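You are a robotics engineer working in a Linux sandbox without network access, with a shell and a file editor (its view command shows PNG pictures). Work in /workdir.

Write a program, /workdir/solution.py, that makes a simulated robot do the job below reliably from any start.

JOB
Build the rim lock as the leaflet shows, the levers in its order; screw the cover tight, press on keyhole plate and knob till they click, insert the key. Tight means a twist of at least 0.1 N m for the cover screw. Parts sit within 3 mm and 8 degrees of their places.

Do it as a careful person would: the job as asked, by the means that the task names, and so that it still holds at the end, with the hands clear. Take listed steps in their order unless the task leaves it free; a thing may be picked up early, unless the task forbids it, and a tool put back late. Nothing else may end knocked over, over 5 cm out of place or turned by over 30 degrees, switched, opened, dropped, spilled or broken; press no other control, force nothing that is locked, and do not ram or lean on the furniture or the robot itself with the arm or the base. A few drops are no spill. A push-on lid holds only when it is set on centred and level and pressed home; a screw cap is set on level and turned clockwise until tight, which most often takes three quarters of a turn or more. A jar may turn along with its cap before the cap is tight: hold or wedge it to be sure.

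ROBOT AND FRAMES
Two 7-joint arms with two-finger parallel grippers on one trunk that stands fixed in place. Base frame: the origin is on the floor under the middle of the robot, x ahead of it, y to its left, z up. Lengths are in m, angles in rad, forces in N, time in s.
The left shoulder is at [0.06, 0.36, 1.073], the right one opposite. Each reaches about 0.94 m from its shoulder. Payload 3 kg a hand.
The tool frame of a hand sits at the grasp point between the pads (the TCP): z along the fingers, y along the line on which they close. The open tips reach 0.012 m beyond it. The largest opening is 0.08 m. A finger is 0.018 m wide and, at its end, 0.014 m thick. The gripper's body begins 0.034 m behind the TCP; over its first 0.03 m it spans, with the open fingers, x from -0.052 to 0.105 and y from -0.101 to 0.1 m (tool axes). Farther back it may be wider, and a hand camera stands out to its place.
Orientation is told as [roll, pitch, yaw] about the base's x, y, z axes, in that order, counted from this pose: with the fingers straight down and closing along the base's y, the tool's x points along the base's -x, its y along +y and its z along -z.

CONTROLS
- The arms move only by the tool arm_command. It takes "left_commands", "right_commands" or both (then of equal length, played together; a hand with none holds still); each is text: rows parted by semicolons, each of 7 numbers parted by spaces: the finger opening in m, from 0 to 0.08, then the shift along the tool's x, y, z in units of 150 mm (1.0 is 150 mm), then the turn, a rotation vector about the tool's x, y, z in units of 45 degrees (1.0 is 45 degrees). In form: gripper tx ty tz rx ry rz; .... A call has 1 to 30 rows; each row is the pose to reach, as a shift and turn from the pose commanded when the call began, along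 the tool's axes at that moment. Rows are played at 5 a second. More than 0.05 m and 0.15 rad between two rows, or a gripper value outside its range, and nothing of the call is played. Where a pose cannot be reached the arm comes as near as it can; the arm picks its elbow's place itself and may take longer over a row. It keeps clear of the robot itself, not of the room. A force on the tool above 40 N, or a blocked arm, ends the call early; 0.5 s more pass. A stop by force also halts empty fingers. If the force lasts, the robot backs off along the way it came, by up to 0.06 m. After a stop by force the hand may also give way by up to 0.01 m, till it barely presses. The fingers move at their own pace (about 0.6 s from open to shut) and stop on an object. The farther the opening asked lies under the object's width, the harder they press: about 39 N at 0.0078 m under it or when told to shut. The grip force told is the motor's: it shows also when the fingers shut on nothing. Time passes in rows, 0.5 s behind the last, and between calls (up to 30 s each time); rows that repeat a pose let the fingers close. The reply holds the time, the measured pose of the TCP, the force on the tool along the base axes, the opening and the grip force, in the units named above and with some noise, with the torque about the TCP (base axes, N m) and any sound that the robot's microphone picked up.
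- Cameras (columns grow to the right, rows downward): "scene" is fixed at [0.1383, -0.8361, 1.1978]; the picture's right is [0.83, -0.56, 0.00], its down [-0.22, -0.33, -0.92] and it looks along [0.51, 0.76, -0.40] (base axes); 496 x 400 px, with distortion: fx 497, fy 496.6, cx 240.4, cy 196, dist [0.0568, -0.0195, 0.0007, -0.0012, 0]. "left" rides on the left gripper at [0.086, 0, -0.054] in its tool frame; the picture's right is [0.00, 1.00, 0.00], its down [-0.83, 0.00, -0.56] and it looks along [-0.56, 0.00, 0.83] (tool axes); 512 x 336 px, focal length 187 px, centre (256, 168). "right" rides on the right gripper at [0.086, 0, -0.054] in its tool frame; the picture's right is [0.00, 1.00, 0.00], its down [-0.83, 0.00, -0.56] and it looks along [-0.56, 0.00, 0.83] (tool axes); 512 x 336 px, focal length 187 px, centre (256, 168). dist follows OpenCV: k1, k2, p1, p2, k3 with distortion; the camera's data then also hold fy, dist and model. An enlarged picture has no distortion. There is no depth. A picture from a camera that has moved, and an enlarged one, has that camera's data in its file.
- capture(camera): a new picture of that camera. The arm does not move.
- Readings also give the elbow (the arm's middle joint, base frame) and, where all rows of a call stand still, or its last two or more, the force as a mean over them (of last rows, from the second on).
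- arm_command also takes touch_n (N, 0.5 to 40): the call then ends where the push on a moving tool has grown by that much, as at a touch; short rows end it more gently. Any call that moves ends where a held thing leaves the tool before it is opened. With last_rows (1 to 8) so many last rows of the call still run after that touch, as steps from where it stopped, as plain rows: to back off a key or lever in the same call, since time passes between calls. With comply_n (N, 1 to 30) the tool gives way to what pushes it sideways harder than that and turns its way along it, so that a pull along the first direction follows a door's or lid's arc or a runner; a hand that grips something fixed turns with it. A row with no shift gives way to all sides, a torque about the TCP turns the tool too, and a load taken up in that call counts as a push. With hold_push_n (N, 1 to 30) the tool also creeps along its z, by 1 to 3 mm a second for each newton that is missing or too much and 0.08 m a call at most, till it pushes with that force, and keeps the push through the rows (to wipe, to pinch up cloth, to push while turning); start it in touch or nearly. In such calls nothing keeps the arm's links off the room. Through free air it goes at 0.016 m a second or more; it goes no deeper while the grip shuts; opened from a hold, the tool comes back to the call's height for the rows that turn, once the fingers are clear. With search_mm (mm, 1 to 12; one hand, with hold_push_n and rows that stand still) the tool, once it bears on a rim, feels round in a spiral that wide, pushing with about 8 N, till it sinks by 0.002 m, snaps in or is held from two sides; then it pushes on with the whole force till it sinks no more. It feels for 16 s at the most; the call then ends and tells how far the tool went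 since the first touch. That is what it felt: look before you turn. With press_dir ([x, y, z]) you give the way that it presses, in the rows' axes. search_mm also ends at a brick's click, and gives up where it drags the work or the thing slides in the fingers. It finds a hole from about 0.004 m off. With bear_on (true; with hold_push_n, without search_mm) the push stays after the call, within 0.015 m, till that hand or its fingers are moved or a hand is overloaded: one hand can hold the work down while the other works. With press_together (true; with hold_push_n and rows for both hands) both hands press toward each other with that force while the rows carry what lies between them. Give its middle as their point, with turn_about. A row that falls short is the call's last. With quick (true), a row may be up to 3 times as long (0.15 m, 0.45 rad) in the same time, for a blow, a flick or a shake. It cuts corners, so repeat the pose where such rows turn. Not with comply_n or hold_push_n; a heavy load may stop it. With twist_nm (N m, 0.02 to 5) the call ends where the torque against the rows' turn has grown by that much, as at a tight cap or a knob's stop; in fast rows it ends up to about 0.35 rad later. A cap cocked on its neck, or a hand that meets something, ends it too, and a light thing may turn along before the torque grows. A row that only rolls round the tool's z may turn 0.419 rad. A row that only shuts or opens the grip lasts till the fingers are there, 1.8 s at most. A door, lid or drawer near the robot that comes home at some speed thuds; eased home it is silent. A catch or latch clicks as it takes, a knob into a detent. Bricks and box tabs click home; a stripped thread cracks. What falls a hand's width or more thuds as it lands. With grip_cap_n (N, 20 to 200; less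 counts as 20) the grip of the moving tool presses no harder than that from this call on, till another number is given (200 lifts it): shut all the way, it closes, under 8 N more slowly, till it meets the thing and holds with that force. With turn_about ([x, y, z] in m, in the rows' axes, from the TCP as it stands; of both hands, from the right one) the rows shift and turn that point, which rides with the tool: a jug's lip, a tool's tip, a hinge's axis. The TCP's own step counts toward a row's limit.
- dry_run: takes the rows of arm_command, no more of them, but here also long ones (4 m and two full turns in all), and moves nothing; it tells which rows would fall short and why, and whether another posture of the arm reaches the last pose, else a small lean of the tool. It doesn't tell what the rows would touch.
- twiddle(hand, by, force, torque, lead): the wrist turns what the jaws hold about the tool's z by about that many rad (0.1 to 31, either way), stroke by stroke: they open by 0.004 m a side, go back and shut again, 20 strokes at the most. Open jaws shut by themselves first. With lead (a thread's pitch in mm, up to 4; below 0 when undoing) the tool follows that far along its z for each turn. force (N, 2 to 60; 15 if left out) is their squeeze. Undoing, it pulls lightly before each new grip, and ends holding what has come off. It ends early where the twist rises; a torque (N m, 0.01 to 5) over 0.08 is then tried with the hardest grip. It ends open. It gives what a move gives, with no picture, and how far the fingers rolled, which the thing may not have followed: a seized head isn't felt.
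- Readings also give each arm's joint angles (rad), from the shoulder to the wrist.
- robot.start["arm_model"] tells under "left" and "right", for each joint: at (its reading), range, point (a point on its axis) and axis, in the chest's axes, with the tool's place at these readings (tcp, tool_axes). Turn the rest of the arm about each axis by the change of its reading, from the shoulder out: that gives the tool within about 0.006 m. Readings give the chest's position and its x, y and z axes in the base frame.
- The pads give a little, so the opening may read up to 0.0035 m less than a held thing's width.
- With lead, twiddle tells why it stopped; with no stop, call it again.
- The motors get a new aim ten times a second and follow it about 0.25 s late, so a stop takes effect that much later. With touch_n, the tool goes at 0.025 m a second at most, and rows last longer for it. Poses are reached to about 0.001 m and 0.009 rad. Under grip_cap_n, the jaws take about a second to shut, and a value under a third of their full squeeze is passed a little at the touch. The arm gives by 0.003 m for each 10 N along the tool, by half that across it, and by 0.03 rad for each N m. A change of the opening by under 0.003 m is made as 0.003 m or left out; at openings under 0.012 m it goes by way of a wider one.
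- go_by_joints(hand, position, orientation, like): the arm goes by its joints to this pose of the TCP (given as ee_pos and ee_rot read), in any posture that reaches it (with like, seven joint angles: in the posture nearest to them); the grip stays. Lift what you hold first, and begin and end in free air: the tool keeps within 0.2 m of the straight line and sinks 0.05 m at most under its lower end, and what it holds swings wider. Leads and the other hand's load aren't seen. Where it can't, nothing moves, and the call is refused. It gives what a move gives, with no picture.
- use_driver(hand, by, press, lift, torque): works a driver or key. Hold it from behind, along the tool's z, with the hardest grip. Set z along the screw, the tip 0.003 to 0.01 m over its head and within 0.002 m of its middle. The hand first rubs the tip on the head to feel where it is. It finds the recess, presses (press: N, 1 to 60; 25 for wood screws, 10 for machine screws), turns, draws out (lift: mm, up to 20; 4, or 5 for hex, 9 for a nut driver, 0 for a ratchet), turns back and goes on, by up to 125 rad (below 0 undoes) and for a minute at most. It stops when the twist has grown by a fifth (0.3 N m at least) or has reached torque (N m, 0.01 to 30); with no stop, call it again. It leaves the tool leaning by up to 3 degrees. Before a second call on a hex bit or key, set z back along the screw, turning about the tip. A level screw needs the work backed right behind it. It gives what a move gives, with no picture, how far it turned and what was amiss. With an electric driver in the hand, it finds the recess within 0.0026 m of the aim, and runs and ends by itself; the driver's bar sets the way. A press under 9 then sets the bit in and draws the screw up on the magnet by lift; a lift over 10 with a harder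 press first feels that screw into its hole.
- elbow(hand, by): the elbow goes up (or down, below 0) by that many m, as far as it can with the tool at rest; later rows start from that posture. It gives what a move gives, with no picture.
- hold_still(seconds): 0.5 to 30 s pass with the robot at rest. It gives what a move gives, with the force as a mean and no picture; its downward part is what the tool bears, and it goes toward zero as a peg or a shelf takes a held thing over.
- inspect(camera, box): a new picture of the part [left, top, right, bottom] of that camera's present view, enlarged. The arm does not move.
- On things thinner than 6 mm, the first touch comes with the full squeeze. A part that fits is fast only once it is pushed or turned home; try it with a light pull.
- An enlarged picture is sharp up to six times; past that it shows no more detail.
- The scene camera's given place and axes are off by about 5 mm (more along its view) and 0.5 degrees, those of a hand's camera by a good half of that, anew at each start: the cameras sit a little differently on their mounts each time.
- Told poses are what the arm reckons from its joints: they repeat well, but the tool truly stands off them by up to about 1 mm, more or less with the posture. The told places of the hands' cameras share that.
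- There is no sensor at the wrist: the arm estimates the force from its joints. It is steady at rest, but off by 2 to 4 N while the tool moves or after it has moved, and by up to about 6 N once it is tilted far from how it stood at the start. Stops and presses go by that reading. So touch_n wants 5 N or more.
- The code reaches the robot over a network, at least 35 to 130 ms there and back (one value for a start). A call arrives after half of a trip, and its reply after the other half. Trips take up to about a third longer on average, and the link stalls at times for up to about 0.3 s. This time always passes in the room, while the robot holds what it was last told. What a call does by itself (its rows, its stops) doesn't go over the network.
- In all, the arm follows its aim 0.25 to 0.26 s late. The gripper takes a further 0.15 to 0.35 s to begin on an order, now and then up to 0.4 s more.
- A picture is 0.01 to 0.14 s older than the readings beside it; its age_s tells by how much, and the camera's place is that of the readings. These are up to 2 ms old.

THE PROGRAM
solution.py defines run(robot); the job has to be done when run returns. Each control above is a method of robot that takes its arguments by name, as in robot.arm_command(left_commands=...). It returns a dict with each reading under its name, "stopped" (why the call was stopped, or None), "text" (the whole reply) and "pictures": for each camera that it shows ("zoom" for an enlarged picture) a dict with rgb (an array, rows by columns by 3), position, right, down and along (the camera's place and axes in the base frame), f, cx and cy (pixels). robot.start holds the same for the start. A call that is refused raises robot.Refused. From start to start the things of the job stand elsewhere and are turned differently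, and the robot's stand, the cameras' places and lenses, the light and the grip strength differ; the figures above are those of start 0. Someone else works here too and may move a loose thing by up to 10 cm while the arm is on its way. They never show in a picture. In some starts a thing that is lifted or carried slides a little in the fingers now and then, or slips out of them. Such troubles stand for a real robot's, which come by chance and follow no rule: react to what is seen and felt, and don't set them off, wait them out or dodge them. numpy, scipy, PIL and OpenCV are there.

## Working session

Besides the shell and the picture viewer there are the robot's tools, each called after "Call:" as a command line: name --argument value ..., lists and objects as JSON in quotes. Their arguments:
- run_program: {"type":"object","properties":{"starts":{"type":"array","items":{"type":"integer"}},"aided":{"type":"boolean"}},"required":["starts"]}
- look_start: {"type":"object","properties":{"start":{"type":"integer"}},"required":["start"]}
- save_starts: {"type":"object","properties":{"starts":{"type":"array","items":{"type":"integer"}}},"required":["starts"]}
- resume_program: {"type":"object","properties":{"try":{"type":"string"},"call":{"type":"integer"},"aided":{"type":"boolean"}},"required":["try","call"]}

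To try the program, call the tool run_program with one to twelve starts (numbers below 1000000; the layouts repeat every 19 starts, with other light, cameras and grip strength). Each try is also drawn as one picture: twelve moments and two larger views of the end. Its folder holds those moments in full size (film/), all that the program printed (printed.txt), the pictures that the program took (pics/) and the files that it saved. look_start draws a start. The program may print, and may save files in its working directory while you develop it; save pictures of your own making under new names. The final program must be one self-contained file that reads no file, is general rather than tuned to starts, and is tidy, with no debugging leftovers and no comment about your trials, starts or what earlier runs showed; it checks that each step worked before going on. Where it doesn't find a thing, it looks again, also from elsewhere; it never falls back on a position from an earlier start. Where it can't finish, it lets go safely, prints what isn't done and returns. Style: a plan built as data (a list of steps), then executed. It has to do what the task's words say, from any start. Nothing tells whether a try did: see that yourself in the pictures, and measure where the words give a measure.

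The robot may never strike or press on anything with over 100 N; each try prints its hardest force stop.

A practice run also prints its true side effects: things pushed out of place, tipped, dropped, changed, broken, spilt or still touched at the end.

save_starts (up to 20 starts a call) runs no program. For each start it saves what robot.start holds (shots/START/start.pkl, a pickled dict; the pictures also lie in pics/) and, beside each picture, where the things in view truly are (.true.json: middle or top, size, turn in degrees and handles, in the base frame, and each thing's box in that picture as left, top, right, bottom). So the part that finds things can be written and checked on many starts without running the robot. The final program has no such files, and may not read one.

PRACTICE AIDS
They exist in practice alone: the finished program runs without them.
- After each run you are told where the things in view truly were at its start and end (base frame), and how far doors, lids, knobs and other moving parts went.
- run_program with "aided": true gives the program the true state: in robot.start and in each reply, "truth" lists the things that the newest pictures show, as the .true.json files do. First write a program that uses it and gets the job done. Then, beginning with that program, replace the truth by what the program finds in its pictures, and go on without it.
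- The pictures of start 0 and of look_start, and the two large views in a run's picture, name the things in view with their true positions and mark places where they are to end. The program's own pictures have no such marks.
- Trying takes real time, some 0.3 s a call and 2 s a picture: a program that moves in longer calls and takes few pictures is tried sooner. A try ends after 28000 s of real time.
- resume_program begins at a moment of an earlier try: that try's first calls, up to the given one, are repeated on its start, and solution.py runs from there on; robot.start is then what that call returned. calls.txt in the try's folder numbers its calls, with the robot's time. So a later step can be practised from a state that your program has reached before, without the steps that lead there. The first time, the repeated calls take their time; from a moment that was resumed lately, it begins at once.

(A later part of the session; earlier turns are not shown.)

```bash
cd /workdir && cat src/c_vision.py src/d_arm.py
```

```text
from a_geometry import *

# ----------------------------------------------------------------------------
# Finding a shape's pose from the edges in pictures
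# ----------------------------------------------------------------------------


class Picture:
    """One picture with its camera's pose; `blockers` lists the (shape, pose) pairs in the way."""

    DIRECTIONS = 12
    FAINT = 0.04

    def __init__(self, data, correction=np.eye(4)):
        self.rgb, self.focal = data["rgb"], float(data["f"])
        self.centre = np.array([data["cx"], data["cy"]], np.float32) - 0.5
        axes = Rotation.from_matrix(np.c_[data["right"], data["down"], data["along"]])
        self.told = pose(1000 * np.asarray(data["position"]), axes.as_matrix())
        self.camera = self.told @ correction
        self.blockers = []
        image = cv2.GaussianBlur(np.sqrt(self.rgb.astype(np.float32) + 6), (0, 0), 0.9)
        self.gx = cv2.Sobel(image, cv2.CV_32F, 1, 0, scale=1 / 8)
        self.gy = cv2.Sobel(image, cv2.CV_32F, 0, 1, scale=1 / 8)
        self._distances = None

    def pixels(self, local):
        return self.centre + local[..., :2] * (self.focal / np.maximum(local[..., 2:], 1))

    def project(self, points):
        return self.pixels(apply(inverse(self.camera), points))

    def inside(self, pixels, border=2):
        size = np.array(self.rgb.shape[1::-1])
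        return ((pixels >= border) & (pixels <= size - 1 - border)).all(-1)

    def on_plane(self, pixels, z):
        """Where the rays through these pixels meet the level plane at height z."""
        rays = np.c_[(np.atleast_2d(pixels) - self.centre) / self.focal,
                     np.ones(len(np.atleast_2d(pixels)))] @ self.camera[:3, :3].T
        return self.camera[:3, 3] + rays * ((z - self.camera[2, 3]) / rays[:, 2:])

    def unblocked(self, points, margin=0.5):
        free = self.inside(self.project(points))
        for shape, place in self.blockers:
            back = inverse(place)
            free[free] = ~shape.hides(apply(back, points[free]),
                                      apply(back, self.camera[:3, 3]), margin)
        return free

    def edges_of(self, shape, place):
        """The shape's edge points that show here, and their normals in the picture."""
        shown = shape.seen_from(apply(inverse(place), self.camera[:3, 3]))
        shown = shown[self.unblocked(apply(place, shape.points[shown]))]
        points = shape.points[shown]
        along = (self.project(apply(place, points + 0.05 * shape.tangents[shown]))
                 - self.project(apply(place, points)))
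        length = np.linalg.norm(along, axis=1)
        keep = length > 0.3 * np.max(length, initial=0)
        return points[keep], unit(along[keep]) @ np.array([[0.0, 1.0], [-1.0, 0.0]])

    def nearest_edges(self, pixels, normals, reach):
        """Offset along each normal to the best edge within reach (px), and its strength."""
        steps = np.arange(-int(reach) - 2, int(reach) + 3)
        where = (pixels[:, None] + steps[None, :, None] * normals[:, None]).astype(np.float32)
        gx, gy = (cv2.remap(g, where[..., 0], where[..., 1], cv2.INTER_LINEAR)
                  for g in (self.gx, self.gy))
        nx, ny = normals[:, 0, None, None], normals[:, 1, None, None]
        across = np.linalg.norm(gx * nx + gy * ny, axis=2)
        along = np.linalg.norm(gx * ny - gy * nx, axis=2)[:, 1:-1]
        before, here, after = across[:, :-2], across[:, 1:-1], across[:, 2:]
        peak = (here > before) & (here >= after) & (here > self.FAINT) & (along < 0.6 * here)
        offset = steps[1:-1] + 0.5 * (before - after) / np.minimum(before - 2 * here + after, -1e-6)
        strength = np.where(peak, here / (here + 0.15), 0)
        best = (strength * np.exp(-2 * (offset / (reach + 1)) ** 2)).argmax(1)
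        rows = np.arange(len(pixels))
        return offset[rows, best], strength[rows, best]

    def edge_distances(self):
        """For each direction, a map of the distance (px) to the nearest edge of that direction."""
        if self._distances is None:
            xx, yy, xy = ((a * b).sum(2) for a, b in
                          ((self.gx, self.gx), (self.gy, self.gy), (self.gx, self.gy)))
            angle = 0.5 * np.arctan2(2 * xy, xx - yy)
            size = np.sqrt(0.5 * (xx + yy + np.hypot(xx - yy, 2 * xy)))
            floor = max(0.09, 3.5 * float(np.median(size)))
            dx, dy = ((400 * size * f(angle)).astype(np.int16) for f in (np.cos, np.sin))
            edges = cv2.Canny(dx, dy, 400 * floor, 640 * floor, L2gradient=True) > 0
            maps = []
            for k in range(self.DIRECTIONS):
                fits = edges & (np.abs(wrap(np.degrees(angle) - 180 * k / self.DIRECTIONS, 180)) < 16)
                maps.append(cv2.distanceTransform((~fits).astype(np.uint8), cv2.DIST_L2, 3))
            self._distances = np.minimum(maps, 1000)
        return self._distances


def resampled(source, target, size):
    """A picture as another lens at the same place would show it, and which pixels it covers."""
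    scale = target["f"] / source["f"]
    offset = [target[key] - scale * source[key] + (scale - 1) / 2 for key in ("cx", "cy")]
    mapping = np.c_[scale * np.eye(2), offset]
    rgb = source["rgb"].astype(np.float32)
    covered = cv2.warpAffine(np.ones(rgb.shape[:2], np.uint8), mapping, size, flags=cv2.INTER_NEAREST)
    return cv2.warpAffine(rgb, mapping, size, borderMode=cv2.BORDER_REPLICATE), covered > 0


def grid(*spans):
    """All shifts on a grid; each span is (reach, step) for one axis."""
    axes = [np.arange(-(reach // step), reach // step + 1) * step for reach, step in spans]
    shifts = np.stack(np.meshgrid(*axes, indexing="ij"), -1).reshape(-1, len(spans))
    return np.pad(shifts, ((0, 0), (0, 3 - len(spans))))


def edge_support(picture, shape, place, shifts, slack):
    """For each shift of the place: how many of the shape's edge points meet an edge, and of how many."""
    points, normals = picture.edges_of(shape, place)
    total = len(points)
    if not total:
        return np.zeros(len(shifts)), 0
    maps = picture.edge_distances()
    local = apply(inverse(picture.camera) @ place, points).astype(np.float32)
    moves = (shifts @ picture.camera[:3, :3]).astype(np.float32)
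    which = np.round(np.arctan2(normals[:, 1], normals[:, 0]) / np.pi * len(maps)).astype(int) % len(maps)
    spread = max(1.0, slack * picture.focal / np.median(local[:, 2]))
    support, kept = np.zeros(len(shifts)), np.arange(len(shifts))
    for count in (24, 160):
        some = np.unique(np.linspace(0, total - 1, count).astype(int))
        pixels = np.rint(picture.pixels(local[some] + moves[kept, None])).astype(np.int32)
        u = np.clip(pixels[..., 0], 0, maps.shape[2] - 1)
        v = np.clip(pixels[..., 1], 0, maps.shape[1] - 1)
        near = 1 / (1 + (maps[which[some], v, u] / spread) ** 2) ** 2
        mean = np.where((u == pixels[..., 0]) & (v == pixels[..., 1]), near, 0.15).mean(1)
        support[kept] = mean * (0.8 if count == 24 else 1)
        kept = kept[np.argsort(-mean)[:150 + len(shifts) // 30]]
    return support * total, total


def best_guesses(pictures, shape, places, shifts, slack, count=4):
    """Tries every shift (base axes) of every place; gives the best poses that differ."""
    scores = np.zeros((len(places), len(shifts)), np.float32)
    for row, place in enumerate(places):
        support, totals = zip(*(edge_support(picture, shape, place, shifts, slack) for picture in pictures))
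        scores[row] = sum(support) / (sum(totals) + 10)
    guesses = []
    probe = shape.corners[:: 1 + len(shape.corners) // 20]
    for index in np.argsort(-scores, axis=None)[:100 * count]:
        row, column = np.unravel_index(index, scores.shape)
        guess = pose(shifts[column]) @ places[row]
        if all(np.abs(apply(guess, probe) - apply(other, probe)).max() > 2.5 * slack
               for other in guesses):
            guesses.append(guess)
        if len(guesses) == count:
            break
    return guesses


class Fit:
    """A fitted pose; `share` is the part of the expected edges that was found."""

    def __init__(self, place, share, count):
        self.pose, self.share, self.count = place, share, count
        self.score = share * count / (count + 20)


def refine(pictures, shape, guess, doubt, reaches=(2.0, 1.2, 0.8, 0.5, 0.35, 0.3),
           prior=None, frame=np.eye(4)):
    """Pulls the shape onto the edges.

    `doubt` gives the spread (mm, degrees) round the prior pose, along and about the axes of
    `frame`, which is given in the shape's frame.
    """
    anchor = (guess if prior is None else prior) @ frame
    stiffness = 1 / np.r_[doubt[:3], np.radians(doubt[3:])] ** 2
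    place, back = guess @ frame, inverse(frame)
    share, count = 0.0, 0
    for reach in reaches:
        slopes, misses, weights, limits = [], [], [], []
        for picture in pictures:
            points, normals = picture.edges_of(shape, place @ back)
            if not len(points):
                continue
            points = apply(back, points)
            view = inverse(picture.camera) @ place
            local = apply(view, points)
            scale = picture.focal / local[:, 2]
            offset, strength = picture.nearest_edges(picture.pixels(local), normals,
                                                     max(1.0, reach * np.median(scale)))
            pull = np.c_[normals, -(normals * local[:, :2]).sum(1) / local[:, 2]] @ view[:3, :3]
            slopes.append(np.c_[pull, np.cross(points, pull)])
            misses.append(offset / scale)
            weights.append(strength / (0.2 ** 2 + (1.0 / scale) ** 2))
            limits.append(np.maximum(reach, 1.5 / scale))
        if not slopes:
            return Fit(guess, 0.0, 0)
        slope, miss, weight, limit = map(np.concatenate, (slopes, misses, weights, limits))
        weight *= min(1, 60 / max(np.count_nonzero(weight), 1))
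        drift, step = to_vector(inverse(anchor) @ place), np.zeros(6)
        for _ in range(5):
            trust = weight / (1 + ((miss - slope @ step) / (0.4 * limit)) ** 2) ** 2
            step = np.linalg.solve(slope.T @ (slope * trust[:, None]) + np.diag(stiffness),
                                   slope.T @ (trust * miss) - stiffness * drift)
        place = place @ from_vector(step)
        found = (weight > 0) & (np.abs(miss - slope @ step) < 0.7 * limit)
        share, count = found.mean(), int(found.sum())
    return Fit(place @ back, share, count)


def best_fit(pictures, shape, guesses, doubt, favour=0.0, **options):
    """The best of the fits from these guesses; another has to beat the first one's score by `favour`."""
    fits = [refine(pictures, shape, guess, doubt, **options) for guess in guesses]
    return max(fits, key=lambda fit: fit.score + favour * (fit is fits[0]))


def search(picture, kind, area, heights, rests=(np.eye(4),), count=6):
    """Fits of a kind of thing anywhere in an area (x0, x1, y0, y1), the best first."""
    shape = kind.shape
    slack = float(np.clip(shape.radius / 14, 1.5, 6))
    step = np.degrees(2 * slack / shape.radius)
    cells = np.maximum(np.round(np.diff(area)[::2] / max(170, 2.5 * shape.radius)), 1).astype(int)
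    reach = np.diff(area)[::2] / cells / 2
    shifts = grid((reach[0] + slack, 1.5 * slack), (reach[1] + slack, 1.5 * slack))
    places = []
    for rest in rests:
        period = kind.period if tilt_of(rest) % 180 < 1 else 360
        yaws = np.linspace(0, period, int(period / step) + 1, endpoint=False)
        centred = shift(*-apply(rest, shape.middle)[:2]) @ rest
        places += [flat(area[0] + (2 * i + 1) * reach[0], area[2] + (2 * j + 1) * reach[1], z, yaw) @ centred
                   for i in range(cells[0]) for j in range(cells[1]) for z in heights for yaw in yaws]
    reaches = (2 * slack, 1.5 * slack, slack, 1.2, 0.8, 0.6)
    fits = [refine([picture], shape, guess, [10, 10, 0.5, 0.2, 0.2, 10], reaches, frame=level_frame(guess))
            for guess in best_guesses([picture], shape, places, shifts, slack, count)]
    return sorted(fits, key=lambda fit: -fit.score)


def level_frame(place):
    """The base's axes, told in the frame of a thing at this pose."""
    return pose(rotation=place[:3, :3].T)
from b_models import *
from c_vision import *

# ----------------------------------------------------------------------------
# One arm with its gripper and camera
# ----------------------------------------------------------------------------


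class Arm:
    """`aim` is the commanded pose and `pose` the one read back; both are the TCP's."""

    LONGEST = 714.0
    WRIST = (-105.0, 200.0)
    VIEW = np.array([512, 336])
    FOCAL = 186.7

    def __init__(self, robot, side):
        self.robot, self.side = robot, side
        self.sign = 1 if side == "left" else -1
        self.shoulder = np.array([60.0, 360.0 * self.sign, 1073.0])
        self.correction, self.offset, self.clicks = np.eye(4), np.zeros(3), 0
        self.read(robot.start)
        self.aim, self.opening = self.pose, min(self.width, 80.0)

    def read(self, reply):
        angles = Rotation.from_euler("xyz", reply[f"{self.side}_ee_rot"])
        position = 1000 * np.array(reply[f"{self.side}_ee_pos"]) + self.offset
        self.pose = pose(position, angles.as_matrix()) @ DOWN
        self.width = 1000 * reply[f"{self.side}_gripper_width"]
        self.text = reply.get("text", "")
        self.clicks += any(line.startswith("heard") and ("snap" in line or "click" in line)
                           for line in self.text.splitlines())
        return reply

    # -- reach

    def stretch(self, tool):
        """How far the wrist would be from the shoulder."""
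        back = self.shoulder - tool[:3, 3]
        along = -back @ tool[:3, 2]
        return np.hypot(np.sqrt(max(back @ back - along ** 2, 0)) - 88, along - 207)

    def roll(self, tool):
        """The hand's yaw from the arm's direction, counted within the wrist's range."""
        ahead = tool[:3, 3] - self.shoulder
        yaw = yaw_of(upright(tool) @ DOWN) - np.degrees(np.arctan2(ahead[1], ahead[0]))
        middle = np.mean(self.WRIST)
        return wrap(-self.sign * yaw - middle) + middle

    def strain(self, tool):
        """How far the wrist would be turned from its handiest angle."""
        return abs(self.roll(tool) - 30)

    def reaches(self, tool):
        return self.stretch(tool) < self.LONGEST and self.WRIST[0] < self.roll(tool) < self.WRIST[1]

    # -- moving

    def way(self, start, end, step, angle=7.0):
        """Poses along a straight line; the hand turns the way that its wrist allows."""
        swing = wrap(yaw_of(upright(end)) - yaw_of(upright(start)))
        swing += 360 * round((-self.sign * (self.roll(end) - self.roll(start)) - swing) / 360)
        lean = to_vector(inverse(turn("z", swing) @ start) @ end)[3:]
        travel = end[:3, 3] - start[:3, 3]
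        turning = abs(swing) + np.degrees(np.linalg.norm(lean))
        count = int(max(np.linalg.norm(travel) / step, turning / angle)) + 1
        poses = [pose(start[:3, 3] + share * travel,
                      (turn("z", share * swing) @ start @ from_vector(np.r_[0, 0, 0, share * lean]))[:3, :3])
                 for share in np.arange(1, count + 1) / count]
        return [self.within_reach(between) for between in poses[:-1]] + [end]

    def within_reach(self, tool):
        inward = unit((self.shoulder - tool[:3, 3]) * (1, 1, 0))
        return pose(inward * max(self.stretch(tool) - self.LONGEST - 2, 0)) @ tool

    def play(self, poses, **options):
        """Plays the poses as rows; tells whether all of them were reached."""
        for first in range(0, len(poses), 20):
            batch = poses[first:first + 20]
            rows = (to_vector(inverse(self.aim) @ target) / np.repeat([150, np.pi / 4], 3) for target in batch)
            text = ";".join(" ".join(f"{value:.5f}" for value in (self.opening / 1000, *row)) for row in rows)
            reply = self.read(self.robot.arm_command(**{f"{self.side}_commands": text}, **options))
            self.aim = batch[-1]
            if reply["stopped"] or "out of reach" in self.text:
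                self.aim = self.pose
                return False
        return True

    def move(self, *targets, step=40.0, **options):
        poses, start = [], self.aim
        for target in targets:
            poses += self.way(start, target, step)
            start = target
        return self.play(poses + [start], **options)

    def settle(self, target, within, tries=6):
        """Comes to the target from aside till it is met, since the joints ignore very small steps."""
        command = target
        for _ in range(tries):
            self.play([shift(2, 2, 4) @ command @ from_vector(np.r_[0, 0, 0, 0.008, 0.008, 0.015]), command, command])
            miss = (target - self.pose)[:3, 3]
            if np.hypot(*miss[:2]) < within:
                break
            command = pose(0.5 * miss) @ command

    def lower(self, depth, force=7.0):
        """Goes straight down by this depth, or till the push has grown by the force."""
        depths = np.linspace(0, depth, int(depth / 1.8) + 2)[1:]
        self.play([lifted(self.aim, -down) for down in (*depths, depth)], touch_n=force)

    def twiddle(self, turns, torque, lead):
        """Turns what stands between the fingers clockwise, stroke by stroke; ends with them open."""
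        reply = self.read(self.robot.twiddle(hand=self.side, by=2 * np.pi * turns, force=15, torque=torque, lead=lead))
        self.aim, self.opening = self.pose, self.width
        return reply

    def set_opening(self, width):
        width = float(np.clip(width, 0, 80))
        if width != self.opening:
            self.opening = width
            self.play([self.aim])

    # -- looking

    def camera(self):
        return self.pose @ MOUNT @ self.correction

    def window(self, points):
        """The part of the camera's view (left, top, right, bottom) that holds these points."""
        local = apply(inverse(self.camera()), points)
        pixels = self.VIEW / 2 + self.FOCAL * local[:, :2] / np.maximum(local[:, 2:], 10)
        return np.r_[np.clip(pixels.min(0), 0, self.VIEW), np.clip(pixels.max(0), 0, self.VIEW)]

    def enlarged(self, window):
        share = np.clip(((window[2:] - window[:2]) / self.VIEW).max(), 1 / 6, 1)
        size = np.ceil(share * self.VIEW)
        corner = np.clip(np.round((window[:2] + window[2:] - size) / 2), 0, self.VIEW - size)
        reply = self.robot.inspect(camera=self.side, box=[int(v) for v in (*corner, *(corner + size))])
        return reply["pictures"]["zoom"]

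    def picture(self, data):
        """The picture; the arm's poses are shifted to agree with its camera's told place."""
        picture = Picture(data, self.correction)
        picture.tool = picture.told @ inverse(MOUNT)
        change = picture.tool[:3, 3] - self.pose[:3, 3]
        self.offset, self.aim, self.pose = self.offset + change, pose(change) @ self.aim, picture.tool
        picture.blockers = fingers_at(picture.tool, self.width)
        return picture

    def look(self, points, margin=4.0):
        """One enlarged picture that holds these points."""
        around = np.vstack([points + margin * np.array(way) for way in np.vstack([np.eye(3), -np.eye(3)])])
        return self.picture(self.enlarged(self.window(around)))

    def panorama(self, points, zoom):
        """One picture of these points, put together from enlarged ones."""
        window = self.window(points)
        corner, size = np.floor(window[:2]), np.ceil(window[2:] - window[:2])
        data = self.robot.capture(camera=self.side)["pictures"][self.side]
        whole = dict(data, f=zoom * data["f"], cx=zoom * (data["cx"] - corner[0]),
                     cy=zoom * (data["cy"] - corner[1]))
        extent = tuple(int(v) for v in zoom * size)
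        blurred = resampled(data, whole, extent)[0]
        rgb, tile = blurred.copy(), self.VIEW / zoom
        counts = np.ceil((size - 4) / (tile - 4)).astype(int)
        for x in np.linspace(0, max(size[0] - tile[0], 0), counts[0]):
            for y in np.linspace(0, max(size[1] - tile[1], 0), counts[1]):
                start = corner + (x, y)
                piece, covered = resampled(self.enlarged(np.r_[start, start + tile]), whole, extent)
                gain = np.median((blurred[covered] + 1) / (piece[covered] + 1), axis=0)
                rgb[covered] = gain * piece[covered]
        return self.picture(dict(whole, rgb=np.clip(rgb, 0, 255).astype(np.uint8)))

    def calibrate(self):
        """Finds how the camera sits on its mount from its view of the open fingers."""
        self.correction, pictures = np.eye(4), []
        for _, place in fingers_at(self.pose, self.width):
            picture = self.look(apply(place, FINGER.corners[FINGER.corners[:, 2] > -10]), margin=7)
            finger = inverse(self.pose) @ place
            picture.camera, picture.blockers = MOUNT, []
            pictures.append((picture, finger))
        pair = Shape.joined([(FINGER, finger) for _, finger in pictures])
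        pictures = [picture for picture, _ in pictures]
        guesses = best_guesses(pictures, pair, [np.eye(4)], grid((9, 1), (9, 1), (9, 1)), 0.7)
        fit = best_fit(pictures, pair, guesses, [5, 5, 5, 0.4, 0.4, 0.4])
        self.correction = inverse(MOUNT) @ inverse(fit.pose) @ MOUNT
        return fit.share > 0.7
```

```bash
cd /workdir && cat src/e_bench.py src/f_lookout.py
```

```text
from d_arm import *

# ----------------------------------------------------------------------------
# What is known of the things on the bench, and which grasps that leaves
# ----------------------------------------------------------------------------


class Setback(Exception):
    """Something did not go as planned; the step starts again, after a search for what is `missing`."""

    def __init__(self, reason, missing=None):
        super().__init__(reason)
        self.missing = missing


class Relief:
    """A height map of the table and the bodies on it, each widened by the margin."""

    CORNER, EXTENT, STEP = np.array([450.0, -750.0]), np.array([750.0, 1500.0]), 0.05

    def __init__(self, bodies, margin):
        self.cell = max(0.2, margin / 4)
        self.heights = np.zeros((self.EXTENT / self.cell).astype(int), np.uint16)
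        solids = [apply(place, solid) for shape, place in bodies for solid in shape.volumes]
        for solid in sorted(solids, key=lambda corners: corners[:, 2].max()):
            outline = cv2.convexHull(np.ascontiguousarray(self.cells(solid)[:, ::-1]))
            top = int(max(solid[:, 2].max() - TABLE, 0) / self.STEP)
            cv2.fillConvexPoly(self.heights, outline, top)
            cv2.polylines(self.heights, [outline], True, top, 1 + int(2 * margin / self.cell))

    def cells(self, points):
        return np.rint((points[..., :2] - self.CORNER) / self.cell).astype(np.int32)

    def clearance(self, points):
        """How far the points could sink before one of them touches."""
        cells = np.clip(self.cells(points), 0, np.array(self.heights.shape) - 1)
        return (points[..., 2] - TABLE - self.STEP * self.heights[cells[..., 0], cells[..., 1]]).min(-1)


@dataclass
class Grasp:
    """`tool` is the tool's pose in the part's frame; the part goes from `source` to `target`."""
    grip: Grip
    tool: np.ndarray
    source: np.ndarray
    target: np.ndarray
    opening: float

    def lean(self):
        return tilt_of(self.tool @ DOWN)


class Bench:
    """`loose` holds poses in the base frame, `built` the poses of fitted parts in the case."""

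    def __init__(self):
        self.loose, self.built = {}, {}

    def pose(self, name):
        return self.loose["case"] @ self.built[name] if name in self.built else self.loose[name]

    def kind(self, name):
        return CLOSED_CASE if name == "case" and "cover" in self.built else KINDS[name]

    def carrier_of(self, name):
        """The rack, the tray or the case, if this thing rests on one of them."""
        if name in self.built:
            return "case"
        middle = apply(self.loose[name], KINDS[name].shape.middle)
        for carrier in ("rack", "tray"):
            if carrier in self.loose and 5 < self.loose[name][2, 3] - TABLE < 18:
                below = apply(inverse(self.loose[carrier]), [middle]) * (1, 1, 0) + (0, 0, 1)
                if KINDS[carrier].shape.contains(below)[0]:
                    return carrier
        return None

    def load_of(self, name):
        """The things that ride on this one."""
        return [part for part in (*self.loose, *self.built) if self.carrier_of(part) == name]

    def put(self, name, place):
        """Notes a thing's new pose; what rides on it goes along."""
        for part in set(self.load_of(name)) & set(self.loose):
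            self.loose[part] = place @ inverse(self.loose[name]) @ self.loose[part]
        self.loose[name] = place

    def bodies(self, *without):
        return [(KINDS[name].shape, self.pose(name))
                for name in (*self.loose, *self.built) if name not in without]


class Planner:
    """Finds grasps of one part that the arms reach and the other things leave room for."""

    FRONT = 575.0
    RELEASE = 2.4
    ROOMY, TIGHT = 1.5, 0.0
    LEAST = {ROOMY: 0.2, TIGHT: -0.6}

    def __init__(self, bench, name):
        self.bench, self.name = bench, name
        self.kind, others = KINDS[name], bench.bodies(name)
        self.reliefs = {margin: Relief(others, margin) for margin in (self.ROOMY, self.TIGHT, 3.0)}

    def has_room(self, arm, tool, openings, margin):
        """Whether the hand can come straight down to this pose."""
        return (arm.reaches(tool) and arm.reaches(lifted(tool, 60))
                and all(self.reliefs[margin].clearance(apply(tool, finger_points(opening))) > self.LEAST[margin]
                        for opening in openings)
                and self.reliefs[3.0].clearance(apply(tool, PALM_SKIN)) > 2.5)

    def easiest(self, arm, place, tool, openings, margin):
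        """Among the part's alike poses, the handiest that leaves the hand room."""
        places = sorted(self.kind.alike(place), key=lambda alike: arm.strain(alike @ tool))
        return next((alike for alike in places if self.has_room(arm, alike @ tool, openings, margin)), None)

    def holds(self, arm, place, grips):
        """The ways to hold the part as (grip, tool pose, margin), the plainest first."""
        ranked = []
        for rank, grip in enumerate(grips):
            for flip, lean in product((0, 180), grip.leans()):
                tool = grip.tool(flip, lean)
                strain = min(arm.strain(alike @ tool) for alike in self.kind.alike(place)[::3])
                cost = 8 * rank / max(len(grips) - 1, 1) + max(lean, -2.5 * lean) + strain / 15
                ranked += [(cost, grip, tool, self.ROOMY), (cost + 10, grip, tool, self.TIGHT)]
        return [row[1:] for row in sorted(ranked, key=lambda row: row[0])]

    def grasps(self, arm, source, target, grips=None):
        """The grasps with which this arm can take the part from source to target; None is anywhere."""
        for grip, tool, margin in self.holds(arm, source if target is None else target, grips or self.kind.grips):
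            end = None
            if target is not None:
                end = self.easiest(arm, target, tool, [grip.width, grip.width + self.RELEASE], margin)
                if end is None:
                    continue
            if source is None:
                yield Grasp(grip, tool, None, end, grip.width + 12)
                continue
            for gap in (12, 7, 4) if margin else (7, 4, self.RELEASE):
                start = self.easiest(arm, source, tool, [grip.width, grip.width + gap], margin)
                if start is not None:
                    yield Grasp(grip, tool, start, end, grip.width + gap)
                    break

    def free_places(self):
        """Poses on the bare table between the arms, those with most room round them first."""
        relief, shape = self.reliefs[3.0], self.kind.shape
        room = relief.cell * cv2.distanceTransform((relief.heights == 0).astype(np.uint8), cv2.DIST_L2, 3)
        outline, shifts = shape.points[::1 + len(shape.points) // 80], grid((90, 10), (120, 10))
        ranked = []
        for yaw in range(-180, 180, 15) if self.kind.period else [0]:
            place = flat(680, 20, TABLE, yaw) @ shift(*-shape.middle[:2])
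            points = apply(place, outline) + shifts[:, None]
            cells = relief.cells(points)
            gaps = np.minimum(room[cells[..., 0], cells[..., 1]], points[..., 0] - self.FRONT).min(1)
            ranked += [(min(gap, 30) - 0.03 * np.linalg.norm(move) - 0.03 * abs(wrap(yaw + 90)), move, place)
                       for gap, move in zip(gaps, shifts) if gap > 3]
        return (pose(move) @ place for _, move, place in sorted(ranked, key=lambda row: -row[0]))

    def hand_over(self, giver, taker, source, target):
        """A grasp with which one arm lays the part where the other can take it to the target."""
        taking = list(islice(self.grasps(taker, None, target), 2))
        for grasp in islice(self.grasps(giver, source, None), 6):
            for place in islice(self.free_places(), 1500):
                grasp.target = self.easiest(giver, place, grasp.tool, [grasp.grip.width + 12], self.ROOMY)
                if grasp.target is not None and any(
                        self.easiest(taker, place, other.tool, [other.opening], self.ROOMY) is not None
                        for other in taking):
                    return grasp
        return None

    def slide(self, arm, distance):
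        """A grasp that slides the thing toward the arm, by as much of the distance as there is room for."""
        source = self.bench.pose(self.name)
        relief = Relief(self.bench.bodies(self.name, *self.bench.load_of(self.name)), 4.0)
        toward = pose(unit((arm.shoulder - apply(source, self.kind.shape.middle)) * (1, 1, 0)))
        moves = sorted(product(np.arange(distance, 0, -4.0), (0, 12, -12, 25, -25, 45, -45)),
                       key=lambda move: -move[0] * np.cos(np.radians(move[1])))
        grasps = list(islice(self.grasps(arm, source, None, self.kind.handles), 12))
        for (length, angle), grasp in product(moves, grasps):
            points = apply(source, np.vstack([self.kind.shape.points + (0, 0, 1.5),
                                              apply(grasp.tool, finger_points(grasp.opening)[::4])]))
            move = length * (turn("z", angle) @ toward)[:3, 3]
            if all(relief.clearance(points + share * move) > 0 for share in (1, 0.75, 0.5, 0.25)):
                grasp.target = pose(move) @ source
                return grasp
        return None
from e_bench import *

# ----------------------------------------------------------------------------
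# Looking for things and measuring them
# ----------------------------------------------------------------------------

PAINTS = {"red": (1.0, 0.0, 0.0), "yellow": (1.0, 0.85, 0.0), "green": (0.0, 1.0, 0.2), "blue": (0.0, 0.25, 1.0)}
LEVERS = [f"{colour} lever" for colour in LEVER_COLOURS]
PAINTED = grid((6, 1), (7, 1)) + (16, 0, 3)


def colour_at(picture, points):
    pixels = picture.project(points)
    pixels = np.rint(pixels[picture.inside(pixels)]).astype(int)
    return np.median(picture.rgb[pixels[:, 1], pixels[:, 0]], axis=0) if len(pixels) else np.zeros(3)


def tint_of(colour):
    return (colour + 1) / (colour + 1).sum()


def name_paints(samples):
    """Which lever each of five colour samples shows, and whether that is clear."""
    samples = np.asarray(samples, float) + 1
    best = None
    for order in permutations(LEVER_COLOURS):
        tints = np.log(samples / samples[order.index("white")])
        tints -= tints.mean(1, keepdims=True)
        matches = [unit(tint) @ unit(PAINTS[colour] - np.mean(PAINTS[colour]))
                   for tint, colour in zip(tints, order) if colour != "white"]
        if best is None or sum(matches) > sum(best[0]):
            best = matches, order
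    return [f"{colour} lever" for colour in best[1]], min(best[0]) > 0.7


class Lookout:
    """Keeps the bench's poses true to what the hands' cameras see."""

    SIDES = {
        "left": ((570, 970, 0, 470), {"tray": 0, "bolt": 0, "latch": 0, "follower": 0, "rose": 8}),
        "right": ((570, 970, -580, 30), {"case": 3, "mat": 0, "rack": 0, "cover": 0, "screwdriver": 0}),
    }
    FOUND, SEEN, SPOTTED, CLEAR = 0.42, 0.4, 0.5, 0.55

    def __init__(self, bench, arms):
        self.bench, self.arms, self.tints = bench, arms, {}

    def screen(self, pictures, arm, *without):
        """Tells the pictures what stands in their way."""
        hands = [body for other in self.arms for body in fingers_at(other.pose, other.width)]
        hands += [(PALM, other.pose) for other in self.arms if other is not arm]
        for picture in pictures:
            picture.blockers = hands + self.bench.bodies("mat", "leaflet", *without)
        return pictures

    def overview(self, arm, area, zoom=3):
        region = at_height(rectangle(area[0] - 20, area[1] + 20, area[2] - 30, area[3] + 30), TABLE)
        return arm.panorama(region, zoom)

    def survey(self, arm):
        """Notes what is still unknown on this arm's side; tells whether nothing is missing now."""
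        area, heights = self.SIDES[arm.side]
        picture = self.overview(arm, area)
        for name, height in heights.items():
            if name not in self.bench.loose:
                fit = search(picture, KINDS[name], area, [TABLE + height])[0]
                if fit.score > self.FOUND:
                    self.bench.loose[name] = fit.pose
        wanted = list(heights)
        if "rack" in heights and "rack" in self.bench.loose:
            for name, place in RACK_PLACES.items():
                self.bench.loose.setdefault(name, self.bench.pose("rack") @ place)
        if "tray" in heights:
            wanted += LEVERS
            if LEVERS[0] not in self.bench.loose:
                self.find_levers(picture, area)
        return all(name in self.bench.loose for name in wanted)

    def find_levers(self, picture, area):
        places = []
        for fit in search(picture, LEVER, area, [TABLE + 16], count=14):
            middle = apply(fit.pose, LEVER.shape.middle)
            if fit.score > self.FOUND and all(
                    np.linalg.norm(middle - apply(other, LEVER.shape.middle)) > 25 for other in places):
                places.append(fit.pose)
        if len(places) >= len(LEVERS):
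            samples = [colour_at(picture, apply(place, PAINTED)) for place in places[:len(LEVERS)]]
            names, clear = name_paints(samples)
            if clear:
                self.bench.loose.update(zip(names, places))
                self.tints.update(zip(names, map(tint_of, samples)))

    def read_leaflet(self, arm):
        """The levers in the leaflet's order, from the icons of its five lever panels; None if unclear."""
        shape, sheet = KINDS["leaflet"].shape, flat(945, -80, TABLE + 8.4)
        picture = arm.panorama(apply(sheet, shape.corners * (1, 1.7, 1.1)), 3)
        guesses = best_guesses([picture], shape, [sheet @ turn("z", yaw) for yaw in np.arange(-16, 17, 1.5)],
                               grid((80, 4), (200, 4)), 3, 6)
        fit = best_fit([picture], shape, guesses, [10, 10, 1, 0.3, 0.3, 5], reaches=(6, 4, 3, 2, 1.5, 1.5))
        paints = [apply(fit.pose @ LEANING, grid((1, 0.25), (1, 0.25)) + icon) for icon in LEVER_ICONS]
        if fit.share < 0.7 or not picture.unblocked(np.vstack(paints), 3).all():
            return None
        self.bench.loose["leaflet"] = fit.pose
        names, clear = name_paints([colour_at(picture, paint) for paint in paints])
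        return names if clear else None

    def is_itself(self, picture, name, place):
        """Tells a lever from the others by its paint."""
        if name not in LEVERS:
            return True
        paint = apply(place, PAINTED)
        paint = paint[picture.unblocked(paint)]
        tint = tint_of(colour_at(picture, paint))
        return not len(paint) or name == min(LEVERS, key=lambda lever: np.abs(self.tints[lever] - tint).sum())

    def spot(self, pictures, name, area):
        """Searches two views of an area for a thing, which may lie on others; tells whether it was found."""
        kind, first, fits = self.bench.kind(name), pictures[0], []
        twins = [self.bench.pose(other) for other in (*self.bench.loose, *self.bench.built)
                 if other != name and KINDS[other] is kind]
        heights = {TABLE, round(self.bench.pose(name)[2, 3])}
        for picture in pictures:
            picture.blockers = picture.blockers[:2]
        roughs = search(first, kind, area, heights, count=10)
        for picture in pictures:
            picture.blockers += self.bench.bodies("mat", "leaflet", name, *self.bench.load_of(name))
        for rough in roughs:
            sight = first.camera[:3, 3] - apply(rough.pose, kind.shape.middle)
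            shifts = np.outer((TABLE + np.arange(0, 36, 1.5) - rough.pose[2, 3]) / sight[2], sight)
            guesses = best_guesses(pictures, kind.shape, [rough.pose], shifts, 1.5, 1)
            fit = best_fit(pictures, kind.shape, guesses, [5, 5, 5, 4, 4, 5], reaches=(3, 2, 1.5, 1, 0.7, 0.6),
                           frame=pose(kind.shape.middle))
            if (fit.share > self.SPOTTED and self.is_itself(first, name, fit.pose)
                    and all(apart(fit.pose, twin) > 6 for twin in twins if name not in LEVERS)):
                fits.append(fit)
        if fits:
            self.bench.put(name, max(fits, key=lambda fit: fit.score).pose)
        return bool(fits)

    def follow(self, pictures, kind, guess, reach, swing, doubt):
        """Fits a thing that lies near its guessed pose, within `reach` mm and `swing` degrees."""
        if not kind.shows_yaw:
            swing, doubt = 0, [*doubt[:5], 0.01]
        slack = float(np.clip(reach / 8, 0.5, 1.5))
        step = np.degrees(2 * slack / kind.shape.radius)
        middle = pose(apply(guess, kind.shape.middle))
        places = [middle @ turn("z", yaw) @ inverse(middle) @ guess for yaw in grid((swing, step))[:, 0]]
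        guesses = best_guesses(pictures, kind.shape, places, grid((reach, slack), (reach, slack)), slack, 2)
        frame = pose(kind.shape.middle) @ level_frame(guess)
        return best_fit(pictures, kind.shape, [guess, *guesses], doubt, favour=0.03, frame=frame)

    def check(self, arm, name):
        """Measures a loose thing anew from close by."""
        guess, kind = self.bench.pose(name), self.bench.kind(name)
        picture = arm.look(apply(guess, kind.shape.corners), 8)
        fit = self.follow(self.screen([picture], arm, name), kind, guess, 6, 6, [3, 3, 0.6, 0.4, 0.4, 4])
        if fit.share < self.SEEN or not self.is_itself(picture, name, fit.pose):
            raise Setback(f"the {name} is not where it was", name)
        if self.bench.carrier_of(name) == "rack" and name in RACK_PLACES:
            rack = self.bench.pose("rack")
            if apart(fit.pose, rack @ RACK_PLACES[name]) < 8:
                self.bench.put("rack", pose((fit.pose - rack @ RACK_PLACES[name])[:3, 3]) @ rack)
        self.bench.put(name, fit.pose)

    def view_lock(self, arms, points):
        """Each arm's picture of these points; the first arm tells where the lock is, the others follow it."""
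        kind, views = self.bench.kind("case"), []
        for arm in arms:
            guess = self.bench.pose("case")
            pair = [arm.look(apply(guess, kind.shape.corners)), arm.look(points, 6)]
            self.screen(pair, arm, "case", *(["cover"] if kind is CLOSED_CASE else []))
            fit = self.follow(pair, kind, guess, 5, 3, [3, 3, 1.5, 0.5, 0.5, 3])
            if fit.share > self.SEEN:
                if not views:
                    self.bench.put("case", fit.pose)
                pair[1].camera = self.bench.pose("case") @ inverse(fit.pose) @ pair[1].camera
                views.append((arm, pair[1]))
            elif not views:
                raise Setback("the lock is not where it was", "case")
        return views

    def screened(self, views, name):
        return [self.screen([picture], arm, name)[0] for arm, picture in views]

    def in_hand(self, views, name, tool, grasp):
        """Fits a held part, which may have slid or swung between the pads."""
        kind, pictures = KINDS[name], self.screened(views, name)
        spin = 0.01 if not kind.shows_yaw else 4 if grasp.grip.round else 0.7
        step = np.degrees(1.6 / kind.shape.radius)
        for slide, swing in ((6, 3 * step), (12, 30)):
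            places = [tool @ turn("y", angle) @ inverse(grasp.tool) for angle in grid((swing, step))[:, 0]]
            slides = grid((slide, 0.75), (0, 1), (slide, 0.75)) @ tool[:3, :3].T
            guesses = [tool @ inverse(grasp.tool), *best_guesses(pictures, kind.shape, places, slides, 0.75, 2)]
            fit = best_fit(pictures, kind.shape, guesses, [1.5, 0.4, 1.5, 0.5, 2, spin], favour=0.06, frame=grasp.tool)
            if fit.share > self.CLEAR:
                break
        return fit

    def in_lock(self, views, name, guess, play):
        """Fits a part in the lock; it may stand `play` mm higher or lower than guessed, and lean a little."""
        doubt = [1.5, 1.5, play, 2 * play, 2 * play, 3 * play]
        return self.follow(self.screened(views, name), KINDS[name], guess, 2 + play, 3 * play, doubt)
```

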